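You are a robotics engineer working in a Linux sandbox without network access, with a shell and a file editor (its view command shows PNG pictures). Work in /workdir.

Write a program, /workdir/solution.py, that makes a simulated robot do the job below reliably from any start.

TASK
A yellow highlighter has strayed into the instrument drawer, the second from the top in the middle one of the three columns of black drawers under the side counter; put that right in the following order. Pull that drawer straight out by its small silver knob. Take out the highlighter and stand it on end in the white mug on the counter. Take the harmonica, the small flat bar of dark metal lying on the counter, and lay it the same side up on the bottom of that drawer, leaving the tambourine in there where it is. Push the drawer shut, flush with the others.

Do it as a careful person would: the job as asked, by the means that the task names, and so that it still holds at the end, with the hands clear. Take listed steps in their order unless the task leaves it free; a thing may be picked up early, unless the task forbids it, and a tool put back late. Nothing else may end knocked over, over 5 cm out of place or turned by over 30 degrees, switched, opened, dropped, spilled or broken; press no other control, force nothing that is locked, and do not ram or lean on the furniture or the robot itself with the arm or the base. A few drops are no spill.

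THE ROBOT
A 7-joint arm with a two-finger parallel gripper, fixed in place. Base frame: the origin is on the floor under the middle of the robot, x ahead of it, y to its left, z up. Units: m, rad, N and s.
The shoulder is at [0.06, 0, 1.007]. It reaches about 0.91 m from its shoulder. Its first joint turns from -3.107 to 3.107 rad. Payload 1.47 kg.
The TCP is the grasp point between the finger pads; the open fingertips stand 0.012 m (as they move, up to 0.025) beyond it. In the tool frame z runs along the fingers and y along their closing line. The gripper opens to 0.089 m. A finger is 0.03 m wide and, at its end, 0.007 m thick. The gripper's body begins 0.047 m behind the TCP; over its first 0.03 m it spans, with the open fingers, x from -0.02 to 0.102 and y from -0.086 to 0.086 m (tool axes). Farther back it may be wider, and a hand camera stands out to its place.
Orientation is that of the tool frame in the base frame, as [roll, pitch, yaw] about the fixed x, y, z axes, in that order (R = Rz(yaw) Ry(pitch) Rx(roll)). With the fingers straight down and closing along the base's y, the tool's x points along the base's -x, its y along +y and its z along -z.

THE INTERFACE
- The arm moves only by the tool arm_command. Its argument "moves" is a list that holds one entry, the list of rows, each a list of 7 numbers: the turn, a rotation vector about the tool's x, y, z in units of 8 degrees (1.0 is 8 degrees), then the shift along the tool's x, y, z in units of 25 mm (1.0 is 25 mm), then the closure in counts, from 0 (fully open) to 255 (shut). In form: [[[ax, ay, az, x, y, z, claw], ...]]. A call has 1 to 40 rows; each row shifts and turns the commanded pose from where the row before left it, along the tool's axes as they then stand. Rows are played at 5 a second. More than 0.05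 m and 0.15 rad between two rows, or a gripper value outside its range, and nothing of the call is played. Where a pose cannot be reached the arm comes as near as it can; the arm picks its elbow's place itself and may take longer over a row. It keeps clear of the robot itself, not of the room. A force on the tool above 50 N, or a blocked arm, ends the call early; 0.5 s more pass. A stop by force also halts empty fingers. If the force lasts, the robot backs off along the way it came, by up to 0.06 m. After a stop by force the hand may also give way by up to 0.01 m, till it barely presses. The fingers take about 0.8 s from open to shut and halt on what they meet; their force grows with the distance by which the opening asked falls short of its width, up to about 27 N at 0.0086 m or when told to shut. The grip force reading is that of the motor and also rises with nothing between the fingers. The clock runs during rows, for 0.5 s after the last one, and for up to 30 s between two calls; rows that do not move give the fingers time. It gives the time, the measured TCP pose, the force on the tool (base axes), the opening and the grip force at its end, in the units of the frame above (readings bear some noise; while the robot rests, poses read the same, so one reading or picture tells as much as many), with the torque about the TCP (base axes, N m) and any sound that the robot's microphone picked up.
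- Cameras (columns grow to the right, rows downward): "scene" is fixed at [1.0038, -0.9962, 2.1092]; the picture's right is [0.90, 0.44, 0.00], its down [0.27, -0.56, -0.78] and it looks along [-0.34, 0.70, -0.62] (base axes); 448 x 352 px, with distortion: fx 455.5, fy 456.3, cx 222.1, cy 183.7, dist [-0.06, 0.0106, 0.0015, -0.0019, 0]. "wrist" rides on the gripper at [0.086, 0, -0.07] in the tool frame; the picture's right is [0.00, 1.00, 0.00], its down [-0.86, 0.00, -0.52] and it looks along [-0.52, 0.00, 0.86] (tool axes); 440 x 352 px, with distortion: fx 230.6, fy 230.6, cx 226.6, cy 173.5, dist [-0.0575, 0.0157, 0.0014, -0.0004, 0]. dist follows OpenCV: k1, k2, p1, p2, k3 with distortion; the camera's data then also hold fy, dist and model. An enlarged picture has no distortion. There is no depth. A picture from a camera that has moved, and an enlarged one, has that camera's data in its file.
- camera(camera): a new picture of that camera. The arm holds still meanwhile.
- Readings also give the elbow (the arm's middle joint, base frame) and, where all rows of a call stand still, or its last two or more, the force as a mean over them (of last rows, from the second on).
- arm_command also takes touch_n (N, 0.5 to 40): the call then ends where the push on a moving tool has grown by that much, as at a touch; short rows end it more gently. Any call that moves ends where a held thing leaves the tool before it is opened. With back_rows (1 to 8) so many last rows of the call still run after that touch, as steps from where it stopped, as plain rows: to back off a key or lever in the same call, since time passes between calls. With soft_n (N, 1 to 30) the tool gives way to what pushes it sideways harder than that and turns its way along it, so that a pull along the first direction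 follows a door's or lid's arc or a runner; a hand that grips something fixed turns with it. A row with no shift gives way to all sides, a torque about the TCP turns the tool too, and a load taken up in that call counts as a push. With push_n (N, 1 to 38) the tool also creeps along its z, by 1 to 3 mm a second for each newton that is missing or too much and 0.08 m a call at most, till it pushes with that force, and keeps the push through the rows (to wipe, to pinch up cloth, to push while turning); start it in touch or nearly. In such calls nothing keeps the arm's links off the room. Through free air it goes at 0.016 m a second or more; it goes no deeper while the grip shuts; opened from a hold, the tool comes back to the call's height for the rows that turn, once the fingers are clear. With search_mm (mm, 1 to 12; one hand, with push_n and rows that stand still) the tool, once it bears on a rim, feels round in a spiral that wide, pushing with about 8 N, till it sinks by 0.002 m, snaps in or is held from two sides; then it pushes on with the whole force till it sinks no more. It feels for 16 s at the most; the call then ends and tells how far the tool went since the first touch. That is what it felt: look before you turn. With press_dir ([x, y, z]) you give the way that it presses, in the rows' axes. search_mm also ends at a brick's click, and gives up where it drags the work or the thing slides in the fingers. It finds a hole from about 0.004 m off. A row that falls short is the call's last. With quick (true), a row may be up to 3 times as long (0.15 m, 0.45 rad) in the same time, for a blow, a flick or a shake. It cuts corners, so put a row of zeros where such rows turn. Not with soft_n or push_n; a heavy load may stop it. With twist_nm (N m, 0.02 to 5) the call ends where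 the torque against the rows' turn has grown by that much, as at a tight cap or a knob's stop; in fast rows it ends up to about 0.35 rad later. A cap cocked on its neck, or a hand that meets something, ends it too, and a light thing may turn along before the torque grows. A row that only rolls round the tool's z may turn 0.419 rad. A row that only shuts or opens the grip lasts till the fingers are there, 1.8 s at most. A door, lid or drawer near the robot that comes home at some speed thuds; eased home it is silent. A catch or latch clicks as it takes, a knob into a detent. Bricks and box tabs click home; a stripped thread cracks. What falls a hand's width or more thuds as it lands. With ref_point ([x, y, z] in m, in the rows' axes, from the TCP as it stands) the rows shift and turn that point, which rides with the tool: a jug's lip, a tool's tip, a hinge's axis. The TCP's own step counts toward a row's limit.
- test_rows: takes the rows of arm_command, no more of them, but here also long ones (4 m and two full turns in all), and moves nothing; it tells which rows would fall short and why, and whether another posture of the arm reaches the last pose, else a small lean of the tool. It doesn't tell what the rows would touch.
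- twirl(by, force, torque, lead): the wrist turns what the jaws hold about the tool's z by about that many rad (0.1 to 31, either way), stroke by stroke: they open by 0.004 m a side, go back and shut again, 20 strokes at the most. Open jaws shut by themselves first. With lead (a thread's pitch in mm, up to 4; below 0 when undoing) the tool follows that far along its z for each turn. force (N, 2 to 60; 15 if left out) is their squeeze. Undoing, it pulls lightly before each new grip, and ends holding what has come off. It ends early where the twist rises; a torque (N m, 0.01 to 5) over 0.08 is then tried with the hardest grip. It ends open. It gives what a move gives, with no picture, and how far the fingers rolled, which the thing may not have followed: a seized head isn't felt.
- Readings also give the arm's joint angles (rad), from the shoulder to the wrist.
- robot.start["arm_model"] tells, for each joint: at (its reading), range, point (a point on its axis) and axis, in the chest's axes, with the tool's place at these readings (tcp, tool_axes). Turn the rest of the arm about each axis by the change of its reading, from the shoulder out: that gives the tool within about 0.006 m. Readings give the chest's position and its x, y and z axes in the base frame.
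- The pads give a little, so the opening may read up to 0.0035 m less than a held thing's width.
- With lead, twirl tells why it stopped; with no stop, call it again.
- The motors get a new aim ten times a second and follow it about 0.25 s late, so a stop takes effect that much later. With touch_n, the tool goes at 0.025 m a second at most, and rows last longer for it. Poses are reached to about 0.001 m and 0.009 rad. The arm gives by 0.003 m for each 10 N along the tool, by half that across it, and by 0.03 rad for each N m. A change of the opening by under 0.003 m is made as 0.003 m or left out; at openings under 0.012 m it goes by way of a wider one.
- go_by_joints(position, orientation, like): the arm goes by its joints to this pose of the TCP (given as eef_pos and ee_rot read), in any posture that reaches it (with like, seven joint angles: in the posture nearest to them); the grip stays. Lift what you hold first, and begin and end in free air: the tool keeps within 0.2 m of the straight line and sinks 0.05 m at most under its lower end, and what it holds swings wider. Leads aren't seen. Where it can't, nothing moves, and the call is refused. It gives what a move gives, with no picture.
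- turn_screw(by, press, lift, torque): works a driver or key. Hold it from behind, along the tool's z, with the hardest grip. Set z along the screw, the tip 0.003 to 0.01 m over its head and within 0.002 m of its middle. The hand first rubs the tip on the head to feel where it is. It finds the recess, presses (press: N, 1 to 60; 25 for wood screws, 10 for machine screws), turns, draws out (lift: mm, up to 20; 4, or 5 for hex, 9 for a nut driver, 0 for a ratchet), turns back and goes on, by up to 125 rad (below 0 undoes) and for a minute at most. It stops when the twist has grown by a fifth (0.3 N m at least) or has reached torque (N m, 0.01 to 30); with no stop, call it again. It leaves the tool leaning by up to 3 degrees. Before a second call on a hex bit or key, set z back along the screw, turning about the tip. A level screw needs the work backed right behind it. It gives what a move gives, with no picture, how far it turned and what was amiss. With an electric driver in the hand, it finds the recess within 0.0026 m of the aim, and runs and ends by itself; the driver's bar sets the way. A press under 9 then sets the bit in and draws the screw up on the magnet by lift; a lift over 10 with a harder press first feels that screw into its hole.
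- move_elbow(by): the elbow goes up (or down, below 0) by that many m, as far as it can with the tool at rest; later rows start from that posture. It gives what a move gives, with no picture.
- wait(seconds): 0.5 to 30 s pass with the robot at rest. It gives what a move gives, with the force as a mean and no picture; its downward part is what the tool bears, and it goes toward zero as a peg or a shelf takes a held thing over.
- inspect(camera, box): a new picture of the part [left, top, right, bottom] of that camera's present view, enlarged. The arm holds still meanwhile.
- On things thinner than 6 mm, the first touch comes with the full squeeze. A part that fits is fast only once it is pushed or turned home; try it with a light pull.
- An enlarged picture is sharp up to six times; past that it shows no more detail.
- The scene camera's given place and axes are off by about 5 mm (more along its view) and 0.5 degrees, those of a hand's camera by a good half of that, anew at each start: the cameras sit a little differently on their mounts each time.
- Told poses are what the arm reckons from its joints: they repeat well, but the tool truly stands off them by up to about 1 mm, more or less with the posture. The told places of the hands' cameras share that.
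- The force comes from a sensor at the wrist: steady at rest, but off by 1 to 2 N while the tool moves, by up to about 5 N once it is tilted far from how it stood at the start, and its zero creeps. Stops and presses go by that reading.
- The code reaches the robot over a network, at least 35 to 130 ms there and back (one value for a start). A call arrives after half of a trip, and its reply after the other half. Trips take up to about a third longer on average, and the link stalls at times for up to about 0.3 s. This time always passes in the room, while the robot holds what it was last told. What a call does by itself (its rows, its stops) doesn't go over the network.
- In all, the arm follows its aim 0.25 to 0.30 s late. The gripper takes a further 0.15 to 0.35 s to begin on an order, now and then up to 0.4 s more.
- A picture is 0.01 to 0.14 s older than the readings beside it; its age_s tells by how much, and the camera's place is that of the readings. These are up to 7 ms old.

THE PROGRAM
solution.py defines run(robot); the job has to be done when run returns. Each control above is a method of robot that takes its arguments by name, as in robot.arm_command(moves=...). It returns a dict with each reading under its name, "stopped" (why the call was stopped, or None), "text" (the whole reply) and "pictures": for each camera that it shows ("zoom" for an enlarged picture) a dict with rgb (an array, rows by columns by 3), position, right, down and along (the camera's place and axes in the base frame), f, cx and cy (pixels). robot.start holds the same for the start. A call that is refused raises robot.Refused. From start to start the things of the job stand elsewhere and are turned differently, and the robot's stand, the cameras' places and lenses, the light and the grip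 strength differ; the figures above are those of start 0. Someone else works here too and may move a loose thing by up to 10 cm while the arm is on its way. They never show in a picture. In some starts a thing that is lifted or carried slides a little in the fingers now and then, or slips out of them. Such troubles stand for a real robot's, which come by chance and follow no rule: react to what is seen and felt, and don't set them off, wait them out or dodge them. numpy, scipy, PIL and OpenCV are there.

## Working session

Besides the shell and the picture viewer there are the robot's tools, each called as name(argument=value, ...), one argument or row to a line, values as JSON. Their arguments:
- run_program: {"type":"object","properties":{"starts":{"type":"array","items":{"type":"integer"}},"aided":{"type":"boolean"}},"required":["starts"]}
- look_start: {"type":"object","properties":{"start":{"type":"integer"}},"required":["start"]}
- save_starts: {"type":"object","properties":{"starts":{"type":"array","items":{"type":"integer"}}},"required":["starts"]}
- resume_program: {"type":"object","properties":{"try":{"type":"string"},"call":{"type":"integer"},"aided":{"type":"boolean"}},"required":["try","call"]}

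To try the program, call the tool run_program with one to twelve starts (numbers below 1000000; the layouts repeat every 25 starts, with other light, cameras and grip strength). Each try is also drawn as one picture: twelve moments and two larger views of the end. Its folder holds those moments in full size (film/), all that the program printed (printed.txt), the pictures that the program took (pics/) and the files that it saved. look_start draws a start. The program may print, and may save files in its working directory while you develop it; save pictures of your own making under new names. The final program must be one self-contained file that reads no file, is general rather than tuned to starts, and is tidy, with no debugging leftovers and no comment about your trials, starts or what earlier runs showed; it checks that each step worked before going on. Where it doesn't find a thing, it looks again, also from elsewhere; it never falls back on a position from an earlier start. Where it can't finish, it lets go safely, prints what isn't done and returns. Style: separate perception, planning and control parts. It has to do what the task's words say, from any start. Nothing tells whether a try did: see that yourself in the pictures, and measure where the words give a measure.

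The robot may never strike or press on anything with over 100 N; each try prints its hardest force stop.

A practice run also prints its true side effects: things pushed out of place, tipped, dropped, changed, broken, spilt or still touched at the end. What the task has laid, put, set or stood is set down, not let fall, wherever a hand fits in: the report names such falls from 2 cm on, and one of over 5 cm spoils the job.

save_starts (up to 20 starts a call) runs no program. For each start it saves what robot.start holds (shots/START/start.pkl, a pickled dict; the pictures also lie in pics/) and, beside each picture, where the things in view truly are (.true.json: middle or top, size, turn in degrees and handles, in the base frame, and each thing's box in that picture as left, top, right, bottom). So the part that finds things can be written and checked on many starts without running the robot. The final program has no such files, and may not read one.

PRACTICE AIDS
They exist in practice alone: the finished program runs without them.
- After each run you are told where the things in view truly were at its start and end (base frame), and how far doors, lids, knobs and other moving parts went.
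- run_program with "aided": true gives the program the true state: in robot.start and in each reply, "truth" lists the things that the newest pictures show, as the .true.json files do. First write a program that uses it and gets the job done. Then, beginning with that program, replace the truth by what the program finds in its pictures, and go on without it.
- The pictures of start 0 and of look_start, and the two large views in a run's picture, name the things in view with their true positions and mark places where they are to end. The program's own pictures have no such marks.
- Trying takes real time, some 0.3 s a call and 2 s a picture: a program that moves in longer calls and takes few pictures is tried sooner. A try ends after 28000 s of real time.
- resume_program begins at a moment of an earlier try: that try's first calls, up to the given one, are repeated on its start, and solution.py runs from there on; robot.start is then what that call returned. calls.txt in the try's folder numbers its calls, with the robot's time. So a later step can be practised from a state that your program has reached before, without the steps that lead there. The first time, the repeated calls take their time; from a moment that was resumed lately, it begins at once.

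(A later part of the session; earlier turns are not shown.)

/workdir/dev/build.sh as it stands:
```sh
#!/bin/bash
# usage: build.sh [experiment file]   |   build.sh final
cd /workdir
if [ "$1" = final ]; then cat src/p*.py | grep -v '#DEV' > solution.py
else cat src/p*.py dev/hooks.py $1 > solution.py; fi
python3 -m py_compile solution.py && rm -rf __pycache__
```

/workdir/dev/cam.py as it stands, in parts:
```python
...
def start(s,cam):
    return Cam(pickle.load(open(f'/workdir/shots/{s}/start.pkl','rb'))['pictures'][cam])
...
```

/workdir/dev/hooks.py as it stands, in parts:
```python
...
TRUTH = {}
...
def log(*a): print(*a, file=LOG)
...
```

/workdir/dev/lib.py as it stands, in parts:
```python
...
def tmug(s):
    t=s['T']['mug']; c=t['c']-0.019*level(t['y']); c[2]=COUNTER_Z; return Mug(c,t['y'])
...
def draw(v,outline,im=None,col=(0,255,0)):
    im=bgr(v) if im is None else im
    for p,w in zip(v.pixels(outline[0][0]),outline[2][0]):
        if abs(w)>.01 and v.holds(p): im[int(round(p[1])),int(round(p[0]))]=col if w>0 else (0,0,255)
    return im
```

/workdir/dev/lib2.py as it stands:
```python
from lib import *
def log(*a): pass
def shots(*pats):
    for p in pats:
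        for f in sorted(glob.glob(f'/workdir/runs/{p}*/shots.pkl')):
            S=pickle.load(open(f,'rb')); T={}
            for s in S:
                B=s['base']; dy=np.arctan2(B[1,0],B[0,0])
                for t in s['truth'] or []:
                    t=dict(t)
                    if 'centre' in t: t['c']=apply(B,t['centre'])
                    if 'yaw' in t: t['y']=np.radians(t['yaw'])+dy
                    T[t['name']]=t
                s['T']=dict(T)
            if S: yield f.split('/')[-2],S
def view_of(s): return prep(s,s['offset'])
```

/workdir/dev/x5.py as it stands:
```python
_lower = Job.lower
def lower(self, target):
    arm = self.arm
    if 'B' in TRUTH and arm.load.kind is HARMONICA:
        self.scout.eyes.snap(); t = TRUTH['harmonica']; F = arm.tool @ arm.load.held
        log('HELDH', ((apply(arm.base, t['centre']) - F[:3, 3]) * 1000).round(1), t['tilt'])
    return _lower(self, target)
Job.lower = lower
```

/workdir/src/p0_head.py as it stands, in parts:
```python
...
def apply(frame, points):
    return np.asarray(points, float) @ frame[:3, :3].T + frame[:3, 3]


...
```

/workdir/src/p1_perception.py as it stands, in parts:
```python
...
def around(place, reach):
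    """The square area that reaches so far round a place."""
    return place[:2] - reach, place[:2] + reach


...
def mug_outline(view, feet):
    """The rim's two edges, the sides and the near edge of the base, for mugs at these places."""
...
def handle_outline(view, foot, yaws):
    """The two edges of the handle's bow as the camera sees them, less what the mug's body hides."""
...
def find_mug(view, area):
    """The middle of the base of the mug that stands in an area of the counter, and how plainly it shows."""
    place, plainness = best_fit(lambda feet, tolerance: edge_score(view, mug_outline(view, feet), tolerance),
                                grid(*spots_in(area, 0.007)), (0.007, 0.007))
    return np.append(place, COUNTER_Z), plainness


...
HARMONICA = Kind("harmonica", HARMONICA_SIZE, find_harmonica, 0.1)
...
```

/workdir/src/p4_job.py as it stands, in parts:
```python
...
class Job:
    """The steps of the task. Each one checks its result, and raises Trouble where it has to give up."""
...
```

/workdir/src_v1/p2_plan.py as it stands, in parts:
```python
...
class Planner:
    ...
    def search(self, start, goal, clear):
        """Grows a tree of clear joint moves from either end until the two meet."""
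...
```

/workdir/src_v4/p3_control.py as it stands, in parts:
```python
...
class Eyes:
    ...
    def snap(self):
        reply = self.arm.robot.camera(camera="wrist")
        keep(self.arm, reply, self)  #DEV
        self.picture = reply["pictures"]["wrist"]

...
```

```bash
cd /workdir; cat > dev/x9.py <<'EOF'
_init = Job.__init__
V = {}
def init(self, robot):
    _init(self, robot); V['n'] = int(round(robot.start['pictures']['scene']['f'] * 10)); log('VARIANT', V['n'])
Job.__init__ = init
_ftk = Job.face_the_knob
def face_the_knob(self, goal, approaches):
    opts = [[(-0.27, l) for l in (0.55, 0.7, 0.85, 1.0)], [(0, 1.4), (0.27, 1.4), (-0.27, 1.4)]]
    try: return _ftk(self, goal, list(opts[(V['n'] + (goal == 0)) % 2]))
    except Trouble:
        log('FORCED approach failed'); return _ftk(self, goal, approaches)
Job.face_the_knob = face_the_knob
_gtb = Job.go_to_bar
def go_to_bar(self, kind, holds, wanted=None):
    if kind is HARMONICA and 'dragged' not in V: return None
    return _gtb(self, kind, holds, wanted)
Job.go_to_bar = go_to_bar
_cs = clear_slides
def clear_slides(bar, room):
    return [t for t in _cs(bar, room) if np.linalg.norm(t[1]) > 0.08]
_do = Job.drag_out
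def drag_out(self, errand):
    V['dragged'] = 1; b = self.world.bars[HARMONICA]; log('DRAG from', b)
    r = _do(self, errand); self.scout.eyes.snap(); t = TRUTH['harmonica']
    log('DRAG result', r, (apply(self.arm.base, t['centre']) - b.centre).round(3), t['yaw'], t['tilt'], 'cpu', time.process_time()); return r
Job.drag_out = drag_out
EOF
cat dev/x9.py dev/x5.py > dev/x9b.py; dev/build.sh dev/x9b.py
```

```text
(no output)
```

run_program(
  starts=[56,57,58,59],
  aided=true,
)

```text
start 56: the program ran to its end; ended at 261 s after 106 calls; force stops 0; side effects: none; picture: runs/021_start56/film.png
truly, at the start (base frame, m): centre second drawer middle [0.71, 0.327, 0.547], slid to 0.0 (shut 0.0, open 0.26); mug middle [0.584, 0.468, 0.927], turned 178.0 degrees; harmonica middle [0.522, 0.642, 0.89], turned 15.0 degrees; lid middle [0.691, 0.245, 1.137], turned -45.0 degrees
truly, at the end (base frame, m): centre second drawer middle [0.71, 0.327, 0.547], slid to 0.0 (shut 0.0, open 0.26); highlighter middle [0.604, 0.467, 0.955], turned 62.0 degrees; mug middle [0.584, 0.468, 0.927], turned 178.0 degrees; harmonica middle [0.638, 0.38, 0.514], turned 136.0 degrees; water jug middle [0.69, 0.246, 1.01], turned -45.0 degrees; microphone channel fader middle [0.774, 0.089, 0.939], slid to -0.0 (shut 0.0, open 0.056); guitar channel fader middle [0.797, 0.068, 0.939], slid to -0.0 (shut 0.0, open 0.056); keys channel fader middle [0.819, 0.047, 0.939], slid to -0.0 (shut 0.0, open 0.056); lid middle [0.691, 0.245, 1.137], turned -45.0 degrees; computer channel fader middle [0.842, 0.026, 0.939], slid to -0.0 (shut 0.0, open 0.056); centre first drawer middle [0.71, 0.328, 0.725], slid to 0.0 (shut 0.0, open 0.26); microphone cable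 middle [0.825, 0.197, 1.023]
truly, parts that move: centre second drawer slides from 0 (shut) to 260 (open) mm: 0 at the start, 0 to 260 on the way, 0 at the end; microphone channel fader slides from 0 (shut) to 56 (open) mm: -0 at the start, -0 to -0 on the way, -0 at the end; guitar channel fader slides from 0 (shut) to 56 (open) mm: -0 at the start, -0 to -0 on the way, -0 at the end; keys channel fader slides from 0 (shut) to 56 (open) mm: -0 at the start, -0 to -0 on the way, -0 at the end; computer channel fader slides from 0 (shut) to 56 (open) mm: -0 at the start, -0 to -0 on the way, -0 at the end; aux channel fader slides from 0 (shut) to 56 (open) mm: -0 at the start, -0 to -0 on the way, -0 at the end; microphone send knob turns from 0 (shut) to 270 (open) degrees: 135 at the start, 135 to 135 on the way, 135 at the end; effects channel fader slides from 0 (shut) to 56 (open) mm: -0 at the start, -0 to -0 on the way, -0 at the end
Done: the highlighter stands in the mug, and the harmonica lies in the shut drawer.

start 57: the program ran to its end; ended at 303 s after 115 calls; force stops 0; side effects: none; picture: runs/021_start57/film.png
truly, at the start (base frame, m): centre second drawer middle [0.733, -0.221, 0.547], slid to 0.0 (shut 0.0, open 0.26); mug middle [0.839, 0.049, 0.927], turned -24.0 degrees; harmonica middle [0.835, -0.074, 0.89], turned -170.0 degrees
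truly, at the end (base frame, m): centre second drawer middle [0.733, -0.221, 0.547], slid to -0.0 (shut 0.0, open 0.26); highlighter middle [0.826, 0.056, 0.955], turned 16.0 degrees; mug middle [0.839, 0.049, 0.927], turned -24.0 degrees; harmonica middle [0.755, -0.119, 0.514], turned -90.0 degrees; water jug middle [0.662, -0.264, 1.01], turned -90.0 degrees; microphone channel fader middle [0.61, -0.434, 0.939], slid to -0.0 (shut 0.0, open 0.056); guitar channel fader middle [0.611, -0.465, 0.939], slid to -0.0 (shut 0.0, open 0.056); keys channel fader middle [0.612, -0.496, 0.939], slid to -0.0 (shut 0.0, open 0.056); lid middle [0.662, -0.266, 1.137], turned -90.0 degrees; computer channel fader middle [0.614, -0.527, 0.939], slid to -0.0 (shut 0.0, open 0.056); centre first drawer middle [0.734, -0.221, 0.725], slid to 0.0 (shut 0.0, open 0.26); microphone cable middle [0.723, -0.395, 1.023]; aux channel fader middle [0.615, -0.558, 0.939], slid to -0.0 (shut 0.0, open 0.056)
truly, parts that move: centre second drawer slides from 0 (shut) to 260 (open) mm: 0 at the start, 0 to 260 on the way, -0 at the end; desk lamp button slides from 0 (shut) to 2 (open) mm: -0 at the start, -0 to -0 on the way, -0 at the end; computer channel fader slides from 0 (shut) to 56 (open) mm: -0 at the start, -0 to -0 on the way, -0 at the end; centre first drawer slides from 0 (shut) to 260 (open) mm: 0 at the start, 0 to 0 on the way, 0 at the end; aux channel fader slides from 0 (shut) to 56 (open) mm: -0 at the start, -0 to -0 on the way, -0 at the end; effects channel fader slides from 0 (shut) to 56 (open) mm: -0 at the start, -0 to -0 on the way, -0 at the end; guitar channel fader slides from 0 (shut) to 56 (open) mm: -0 at the start, -0 to -0 on the way, -0 at the end;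 keys channel fader slides from 0 (shut) to 56 (open) mm: -0 at the start, -0 to -0 on the way, -0 at the end
Done: the highlighter stands in the mug, and the harmonica lies in the shut drawer.

start 58: the program ran to its end; ended at 295 s after 111 calls; force stops 0; side effects: none; picture: runs/021_start58/film.png
truly, at the start (base frame, m): centre second drawer middle [0.639, 0.327, 0.547], slid to 0.0 (shut 0.0, open 0.26); mug middle [0.494, 0.389, 0.927], turned -155.0 degrees; harmonica middle [0.488, 0.584, 0.89], turned -12.0 degrees; lid middle [0.621, 0.245, 1.137], turned -45.0 degrees; water jug middle [0.619, 0.246, 1.01], turned -45.0 degrees
truly, at the end (base frame, m): centre second drawer middle [0.639, 0.327, 0.547], slid to -0.0 (shut 0.0, open 0.26); highlighter middle [0.515, 0.395, 0.955], turned 15.0 degrees; mug middle [0.494, 0.389, 0.927], turned -155.0 degrees; harmonica middle [0.555, 0.392, 0.514], turned 135.0 degrees; water jug middle [0.619, 0.246, 1.01], turned -45.0 degrees; microphone channel fader middle [0.703, 0.089, 0.939], slid to -0.0 (shut 0.0, open 0.056); guitar channel fader middle [0.726, 0.068, 0.939], slid to -0.0 (shut 0.0, open 0.056); keys channel fader middle [0.749, 0.047, 0.939], slid to -0.0 (shut 0.0, open 0.056); lid middle [0.621, 0.245, 1.137], turned -45.0 degrees; computer channel fader middle [0.772, 0.026, 0.939], slid to -0.0 (shut 0.0, open 0.056); centre first drawer middle [0.64, 0.328, 0.725], slid to 0.0 (shut 0.0, open 0.26); microphone cable middle [0.755, 0.197, 1.023]
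truly, parts that move: centre second drawer slides from 0 (shut) to 260 (open) mm: 0 at the start, 0 to 260 on the way, -0 at the end; microphone channel fader slides from 0 (shut) to 56 (open) mm: -0 at the start, -0 to -0 on the way, -0 at the end; guitar channel fader slides from 0 (shut) to 56 (open) mm: -0 at the start, -0 to -0 on the way, -0 at the end; keys channel fader slides from 0 (shut) to 56 (open) mm: -0 at the start, -0 to -0 on the way, -0 at the end; computer channel fader slides from 0 (shut) to 56 (open) mm: -0 at the start, -0 to -0 on the way, -0 at the end; microphone send knob turns from 0 (shut) to 270 (open) degrees: 135 at the start, 135 to 135 on the way, 135 at the end; aux channel fader slides from 0 (shut) to 56 (open) mm: -0 at the start, -0 to -0 on the way, -0 at the end; guitar send knob turns from 0 (shut) to 270 (open) degrees: 135 at the start, 135 to 135 on the way, 135 at the end
Done: the highlighter stands in the mug, and the harmonica lies in the shut drawer.

start 59: the program ran to its end; ended at 291 s after 111 calls; force stops 0; side effects: none; picture: runs/021_start59/film.png
truly, at the start (base frame, m): centre second drawer middle [0.71, 0.327, 0.547], slid to 0.0 (shut 0.0, open 0.26); mug middle [0.458, 0.419, 0.927], turned -120.0 degrees; harmonica middle [0.608, 0.474, 0.89], turned 38.0 degrees; lid middle [0.692, 0.245, 1.137], turned -45.0 degrees; water jug middle [0.69, 0.246, 1.01], turned -45.0 degrees
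truly, at the end (base frame, m): centre second drawer middle [0.71, 0.327, 0.547], slid to 0.0 (shut 0.0, open 0.26); highlighter middle [0.469, 0.434, 0.955], turned 36.0 degrees; mug middle [0.458, 0.419, 0.927], turned -120.0 degrees; harmonica middle [0.648, 0.413, 0.514], turned 135.0 degrees; water jug middle [0.69, 0.246, 1.01], turned -45.0 degrees; microphone channel fader middle [0.774, 0.089, 0.939], slid to -0.0 (shut 0.0, open 0.056); guitar channel fader middle [0.797, 0.068, 0.939], slid to -0.0 (shut 0.0, open 0.056); keys channel fader middle [0.819, 0.047, 0.939], slid to -0.0 (shut 0.0, open 0.056); lid middle [0.692, 0.245, 1.137], turned -45.0 degrees; computer channel fader middle [0.842, 0.026, 0.939], slid to -0.0 (shut 0.0, open 0.056); microphone pan knob middle [0.837, 0.158, 0.951], turned to 135.0 degrees (shut 0.0, open 270.0); centre first drawer middle [0.711, 0.328, 0.725], slid to 0.0 (shut 0.0, open 0.26); microphone cable middle [0.825, 0.197, 1.023]
truly, parts that move: centre second drawer slides from 0 (shut) to 260 (open) mm: 0 at the start, 0 to 260 on the way, 0 at the end; microphone channel fader slides from 0 (shut) to 56 (open) mm: -0 at the start, -0 to -0 on the way, -0 at the end; guitar channel fader slides from 0 (shut) to 56 (open) mm: -0 at the start, -0 to -0 on the way, -0 at the end; microphone pan knob turns from 0 (shut) to 270 (open) degrees: 135 at the start, 135 to 135 on the way, 135 at the end; keys channel fader slides from 0 (shut) to 56 (open) mm: -0 at the start, -0 to -0 on the way, -0 at the end; microphone send knob turns from 0 (shut) to 270 (open) degrees: 135 at the start, 135 to 135 on the way, 135 at the end; guitar pan knob turns from 0 (shut) to 270 (open) degrees: 135 at the start, 135 to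 135 on the way, 135 at the end; microphone bass knob turns from 0 (shut) to 270 (open) degrees: 135 at the start, 135 to 135 on the way, 135 at the end
Done: the highlighter stands in the mug, and the harmonica lies in the shut drawer.
```

```bash
cd /workdir; python3 dev/sum.py 021; for d in runs/021*; do echo $d; grep -E '^(knob|FORCED|grasp|DRAG|drag)' $d/log.txt | cut -c1-140; grep -A5 '^drag' $d/log.txt | cut -c1-100 | tail -5; done
```

```text
start56 cab 0,-1,-0.2 mug 0.25/0.29 han 0.43 Emug 3,1 Ehigh 1,2/1,1 Eheld 0,1 Eharm 4,1/4,1/3,1/2,0 H 0.32/0.31/0.35 there 0.98/0.29/0.15/0.21 chg -0,-1,0 low -1/5 HH [-0.3_-2.1_-4.2]_1 T7 grasp 0.0,0,-0.56 out 259.9/-0.1 go 16 rt 16 none 0 cpu 44
start57 cab -4,3,-0.1 mug 0.25/0.30/0.27/0.26 han 0.06/0.09/0.13 Emug 6,24 Ehigh 2,2/1,2 Eheld 1,1 Eharm 2,2/3,0/1,2/4,2 H 0.27/0.31/0.33 there 1.00/0.26/0.19/0.26 chg -1,1,1 low -1/1 HH [-0.6__0.4_-0.2]_0 T7 grasp 0.35,0,-0.56 out 260.5/1.4 go 18 rt 20 none 0 cpu 54
start58 cab 1,2,-0.3 mug 0.30/0.30 han 0.16 Emug 0,1 Ehigh 1,2/1,1 Eheld 2,3 Eharm 2,0/2,1/5,2/3,0 H 0.38/0.26/0.33 there 1.01/0.22/0.16/0.21 chg -1,1,2 low -1/7 HH [-0.5__3.__-4._]_1 T7 grasp 0.0,-0,-0.39 out 260.0/0.0 go 17 rt 17 none 1 cpu 63
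start59 cab 1,0,-0.2 mug 0.31/0.31 han 0.14 Emug 2,0 Ehigh 2,2/2,1 Eheld 1,3 Eharm 1,1/3,0/1,0/4,0 H 0.25/0.33/0.41 there 1.01/0.27/0.14/0.21 chg -1,2,2 low -2/2 HH [_1.1_-0.7_-1.9]_0 T7 grasp 0.0,-0,0.39 out 260.2/0.4 go 16 rt 17 none 0 cpu 48
runs/021_start56
knob [-0.    0.38  0.  ] 0.56 (0.27, 1.4)
grasp 0 0.02 [0.045  0.     0.0241] 0.1
DRAG from Bar(centre=array([0.242 , 0.3554, 0.8905]), yaw=np.float64(2.62519336115597), size=(0.102, 0.028, 0.021))
drag [-0.0066  0.0055  0.0378] [-0.006  -0.0427  0.    ] [-0.012  -0.0854  0.    ]
DRAG result True [-0.016 -0.087 -0.   ] 15.0 0 cpu 30.262321673
grasp 0 0.02 [0.     0.     0.0245] -0.56
knob [-3.5   0.38  0.  ] 0.55 (-0.27, 0.55)
   t=146.6 p [0.2354 0.3605 0.9281] z [ 0.6  -0.51 -0.62] F [-1.8  2.1  0.2] w 0.0 21.0 q [ 0.88  0.
   t=147.9 p [0.2354 0.3604 0.9281] z [ 0.6  -0.5  -0.63] F [-1.6  2.1  0.4] w 0.0 22.2 q [ 0.88  0.
   t=151.9 p [0.2227 0.2767 0.9282] z [ 0.61 -0.5  -0.62] F [-0.7  3.3  2.5] w 0.0 22.2 q [ 0.7   0.
   t=153.3 p [0.2229 0.2749 0.9676] z [ 0.61 -0.5  -0.62] F [-1.5  2.3 -1. ] w 0.0 21.0 q [ 0.69  0.
TRUTH harmonica [0.2242 0.2708 0.89  ] 0
runs/021_start57
knob [-6.86  1.5   0.26] 0.51 (0.27, 1.4)
grasp 0 0.02 [0.041  0.     0.0237] 0.1
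DRAG from Bar(centre=array([0.247 , 0.148 , 0.8905]), yaw=np.float64(3.288854809226815), size=(0.102, 0.028, 0.021))
drag [-0.0086  0.      0.0378] [-0.0385  0.016   0.    ] [-0.077  0.032  0.   ]
DRAG result True [-0.079  0.034 -0.   ] -170.0 0 cpu 41.315637289
grasp 0.35 0.032 [0.     0.     0.0245] -0.56
knob [-6.12  3.    0.  ] 0.54 (-0.27, 0.55)
   t=195.2 p [0.2387 0.1478 0.9275] z [ 0.79 -0.   -0.62] F [-0.1  0.1  1. ] w 0.0 22.3 q [-0.17  0.
   t=196.7 p [0.2387 0.1478 0.9275] z [ 0.79  0.   -0.62] F [-0.1  0.2  1.3] w 0.0 21.7 q [-0.17  0.
   t=200.3 p [0.1621 0.18   0.9275] z [ 0.78 -0.01 -0.62] F [ 1.  -0.1  2.8] w 0.0 22.2 q [-0.29  0.
   t=201.8 p [0.1615 0.1802 0.9666] z [ 0.78 -0.   -0.63] F [ 0.2 -0.1  0. ] w 0.0 21.4 q [-0.16  0.
TRUTH harmonica [0.172 0.179 0.89 ] 0
runs/021_start58
FORCED approach failed
knob [2.26 2.24 0.  ] 0.57 (0, 0.7)
grasp 0 0.02 [0.045  0.     0.0241] 0.1
DRAG from Bar(centre=array([0.226 , 0.291 , 0.8905]), yaw=np.float64(2.1362830044410597), size=(0.102, 0.028, 0.021))
drag [ 0.0078 -0.0028  0.0379] [ 0.002  -0.0405  0.    ] [ 0.004 -0.081  0.   ]
DRAG result True [ 0.002 -0.08  -0.   ] -12.0 0 cpu 50.632823017
grasp 0 0.02 [-0.      0.      0.0214] -0.39
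knob [-0.1   3.24 -0.64] 0.52 (-0.27, 0.55)
   t=181.7 p [0.2332 0.2878 0.9285] z [ 0.28 -0.1  -0.95] F [-0.1  0.   1. ] w 0.0 20.3 q [ 1.4   0.
   t=183.1 p [0.2332 0.2877 0.9285] z [ 0.28 -0.1  -0.95] F [0.  0.  0.9] w 0.0 20.7 q [ 1.4   0.92 
   t=186.7 p [0.2368 0.2091 0.9284] z [ 0.27 -0.1  -0.96] F [0.4 1.6 3.4] w 0.0 22.6 q [ 1.29  0.89 
   t=188.9 p [0.2374 0.2091 0.9651] z [ 0.27 -0.1  -0.96] F [0.1 0.2 0. ] w 0.0 20.5 q [ 1.26  0.88 
TRUTH harmonica [0.2256 0.21   0.89  ] 0
runs/021_start59
knob [ 0.14  0.5  -0.76] 0.5 (-0.27, 0.7)
grasp 0 0.02 [0.045  0.     0.0241] 0.1
DRAG from Bar(centre=array([0.1806, 0.1765, 0.8905]), yaw=np.float64(2.994330497952771), size=(0.102, 0.028, 0.021))
drag [-0.0002  0.      0.0391] [0.0247 0.0318 0.    ] [0.0494 0.0635 0.    ]
DRAG result True [ 0.049  0.06  -0.   ] 38.0 0 cpu 30.402348288
grasp 0 0.02 [-0.      0.      0.0214] 0.39
knob [0.5 1.5 0. ] 0.47 (0.27, 1.4)
   t=158.2 p [0.1811 0.1764 0.9286] z [ 0.56  0.   -0.83] F [ 0.1 -0.5  0.8] w 0.0 22.4 q [ 0.51  0.
   t=159.6 p [0.1804 0.1768 0.9287] z [ 0.57 -0.   -0.82] F [ 0.2 -0.6  1.1] w 0.0 22.8 q [ 0.51  0.
   t=163.3 p [0.2295 0.2385 0.9286] z [ 0.57 -0.   -0.82] F [-0.7 -1.6  3.4] w 0.0 22.0 q [ 0.68  0.
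   t=164.7 p [0.23   0.2389 0.9664] z [ 0.57 -0.   -0.82] F [ 0.2 -0.5  0.1] w 0.0 22.2 q [ 0.68  0.
TRUTH harmonica [0.2277 0.2376 0.89  ] 0
```

```bash
cd /workdir; grep -E '^(mug|handle|ERR)' runs/021_start57/log.txt | head -14; cat > dev/t40.py <<'EOF'
from lib2 import *
for name,S in shots(sys.argv[1]):
    ims=[]
    for s in S:
        if s['tag']=='find_the_mug_z':
            v=view_of(s); m=tmug(s); foot,pl=find_mug(v,around(m.foot,0.012)); print((foot-m.foot)*1000,pl,np.degrees(m.handle_yaw))
            im=draw(v,mug_outline(v,foot[None,:2])); im=draw(v,handle_outline(v,m.foot,np.array([m.handle_yaw])),im,(255,0,0))
            ims.append(cv2.resize(im,(500,400)))
    cv2.imwrite('/workdir/pics/t40.png',np.hstack(ims[:4]))
EOF
cd dev; python3 t40.py 021_start57
```

```text
ERR coarse [-3.3  3.2] 0.2 offset [0. 0. 0.]
ERR fine [-3.8  2.9] -0.1 offset [ 2.7  0.7 -3.1]
mug [0.2397 0.2813 0.88  ] 0.25
mug [0.237  0.2778 0.88  ] 0.3
handle 3 0.061
mug [0.2374 0.2787 0.88  ] 0.27
handle 0 0.09
mug [0.237  0.2804 0.88  ] 0.26
handle 0 0.134
ERR mug [ 5.6 -0.8] 24.1
ERR harmonica [ 1.7 -1.6  0.5] -1.5
ERR highlighter [ 1.5 -0.8  0.2] 1.6
ERR highlighter [ 0.1 -1.   0.2] 1.8
ERR held [ 1.3 -0.   0. ] 0.7
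[7.7 1.1 0. ] 0.2465588958889915 -24.07684521949969
[ 5.1 -2.8  0. ] 0.30274337421257663 -24.07684521949969
[ 5.5 -1.5  0. ] 0.2718895535990739 -24.07684521949969
[4.6 0.2 0. ] 0.26118014000508044 -24.07684521949969
```

View /workdir/pics/t40.png

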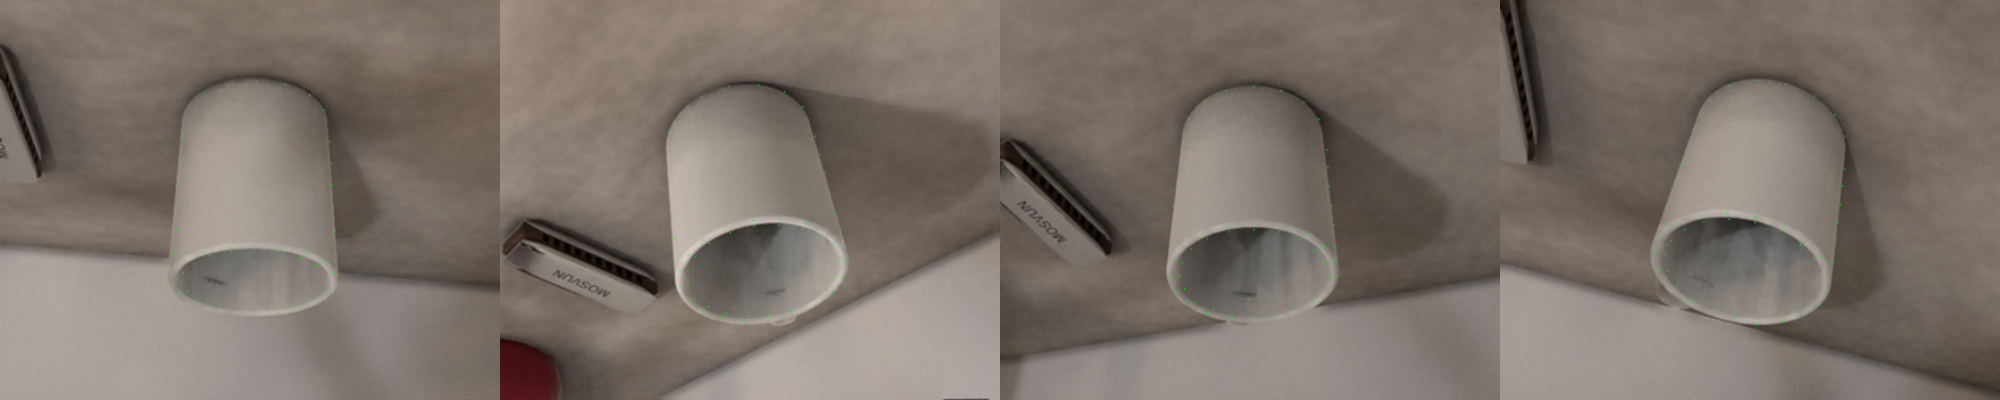

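```bash
cd /workdir; dev/build.sh final; cat > dev/lint.py <<'EOF'
import ast,builtins,re,symtable
src=open('/workdir/solution.py').read(); tree=ast.parse(src)
top=symtable.symtable(src,'s','exec'); defined={s.get_name() for s in top.get_symbols() if s.is_assigned() or s.is_imported()}
def walk(t):
    for s in t.get_symbols():
        if s.is_global() and s.is_referenced() and s.get_name() not in defined and not hasattr(builtins,s.get_name()): print('undefined',s.get_name(),t.get_name())
        if t.get_type()=='function' and s.is_local() and not s.is_referenced() and not s.get_name().startswith(('_','.')) and s.get_name()!='self':
            def used(c): return any(x.get_name()==s.get_name() and x.is_free() for x in c.get_symbols()) or any(used(k) for k in c.get_children())
            if not any(used(c) for c in t.get_children()): print('unused local',s.get_name(),t.get_name())
    for c in t.get_children(): walk(c)
walk(top)
names=set(defined)|{n.name for n in ast.walk(tree) if isinstance(n,(ast.FunctionDef,ast.ClassDef))}|{n.attr for n in ast.walk(tree) if isinstance(n,ast.Attribute) and isinstance(n.ctx,ast.Store)}|{t.id for c in ast.walk(tree) if isinstance(c,ast.ClassDef) for a in c.body if isinstance(a,ast.Assign) for tt in a.targets for t in ast.walk(tt) if isinstance(t,ast.Name)}
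for n in sorted(names):
    if len(re.findall(r'\b'+n+r'\b',src))<2 and not n.startswith('__'): print('unused',n)
print('lines',len(src.split('\n')),'longest',max(map(len,src.split('\n'))),'over 110:',sum(len(l)>110 for l in src.split('\n')))
for i,l in enumerate(src.split('\n')):
    if re.search(r'truth|open\(|pickle|DEV|start \d|trial|debug|TODO',l): print(i+1,l)
EOF
python3 dev/lint.py
```

```text
unused local step spots_in
unused local outward mug_hull
unused local side mug_hull
unused local first circle_outline
unused local by padded
unused local radius rod
unused local length balls
unused local radius balls
unused local presses drag_ways
unused local correction take
lines 2077 longest 119 over 110: 33
280         trials = climbers[:, None] + moves * steps * fineness
281         scores = score(trials.reshape(-1, len(steps)), 0.5 * fineness * steps[0]).reshape(len(trials), -1)
282         climbers = trials[np.arange(len(trials)), scores.argmax(1)]
```

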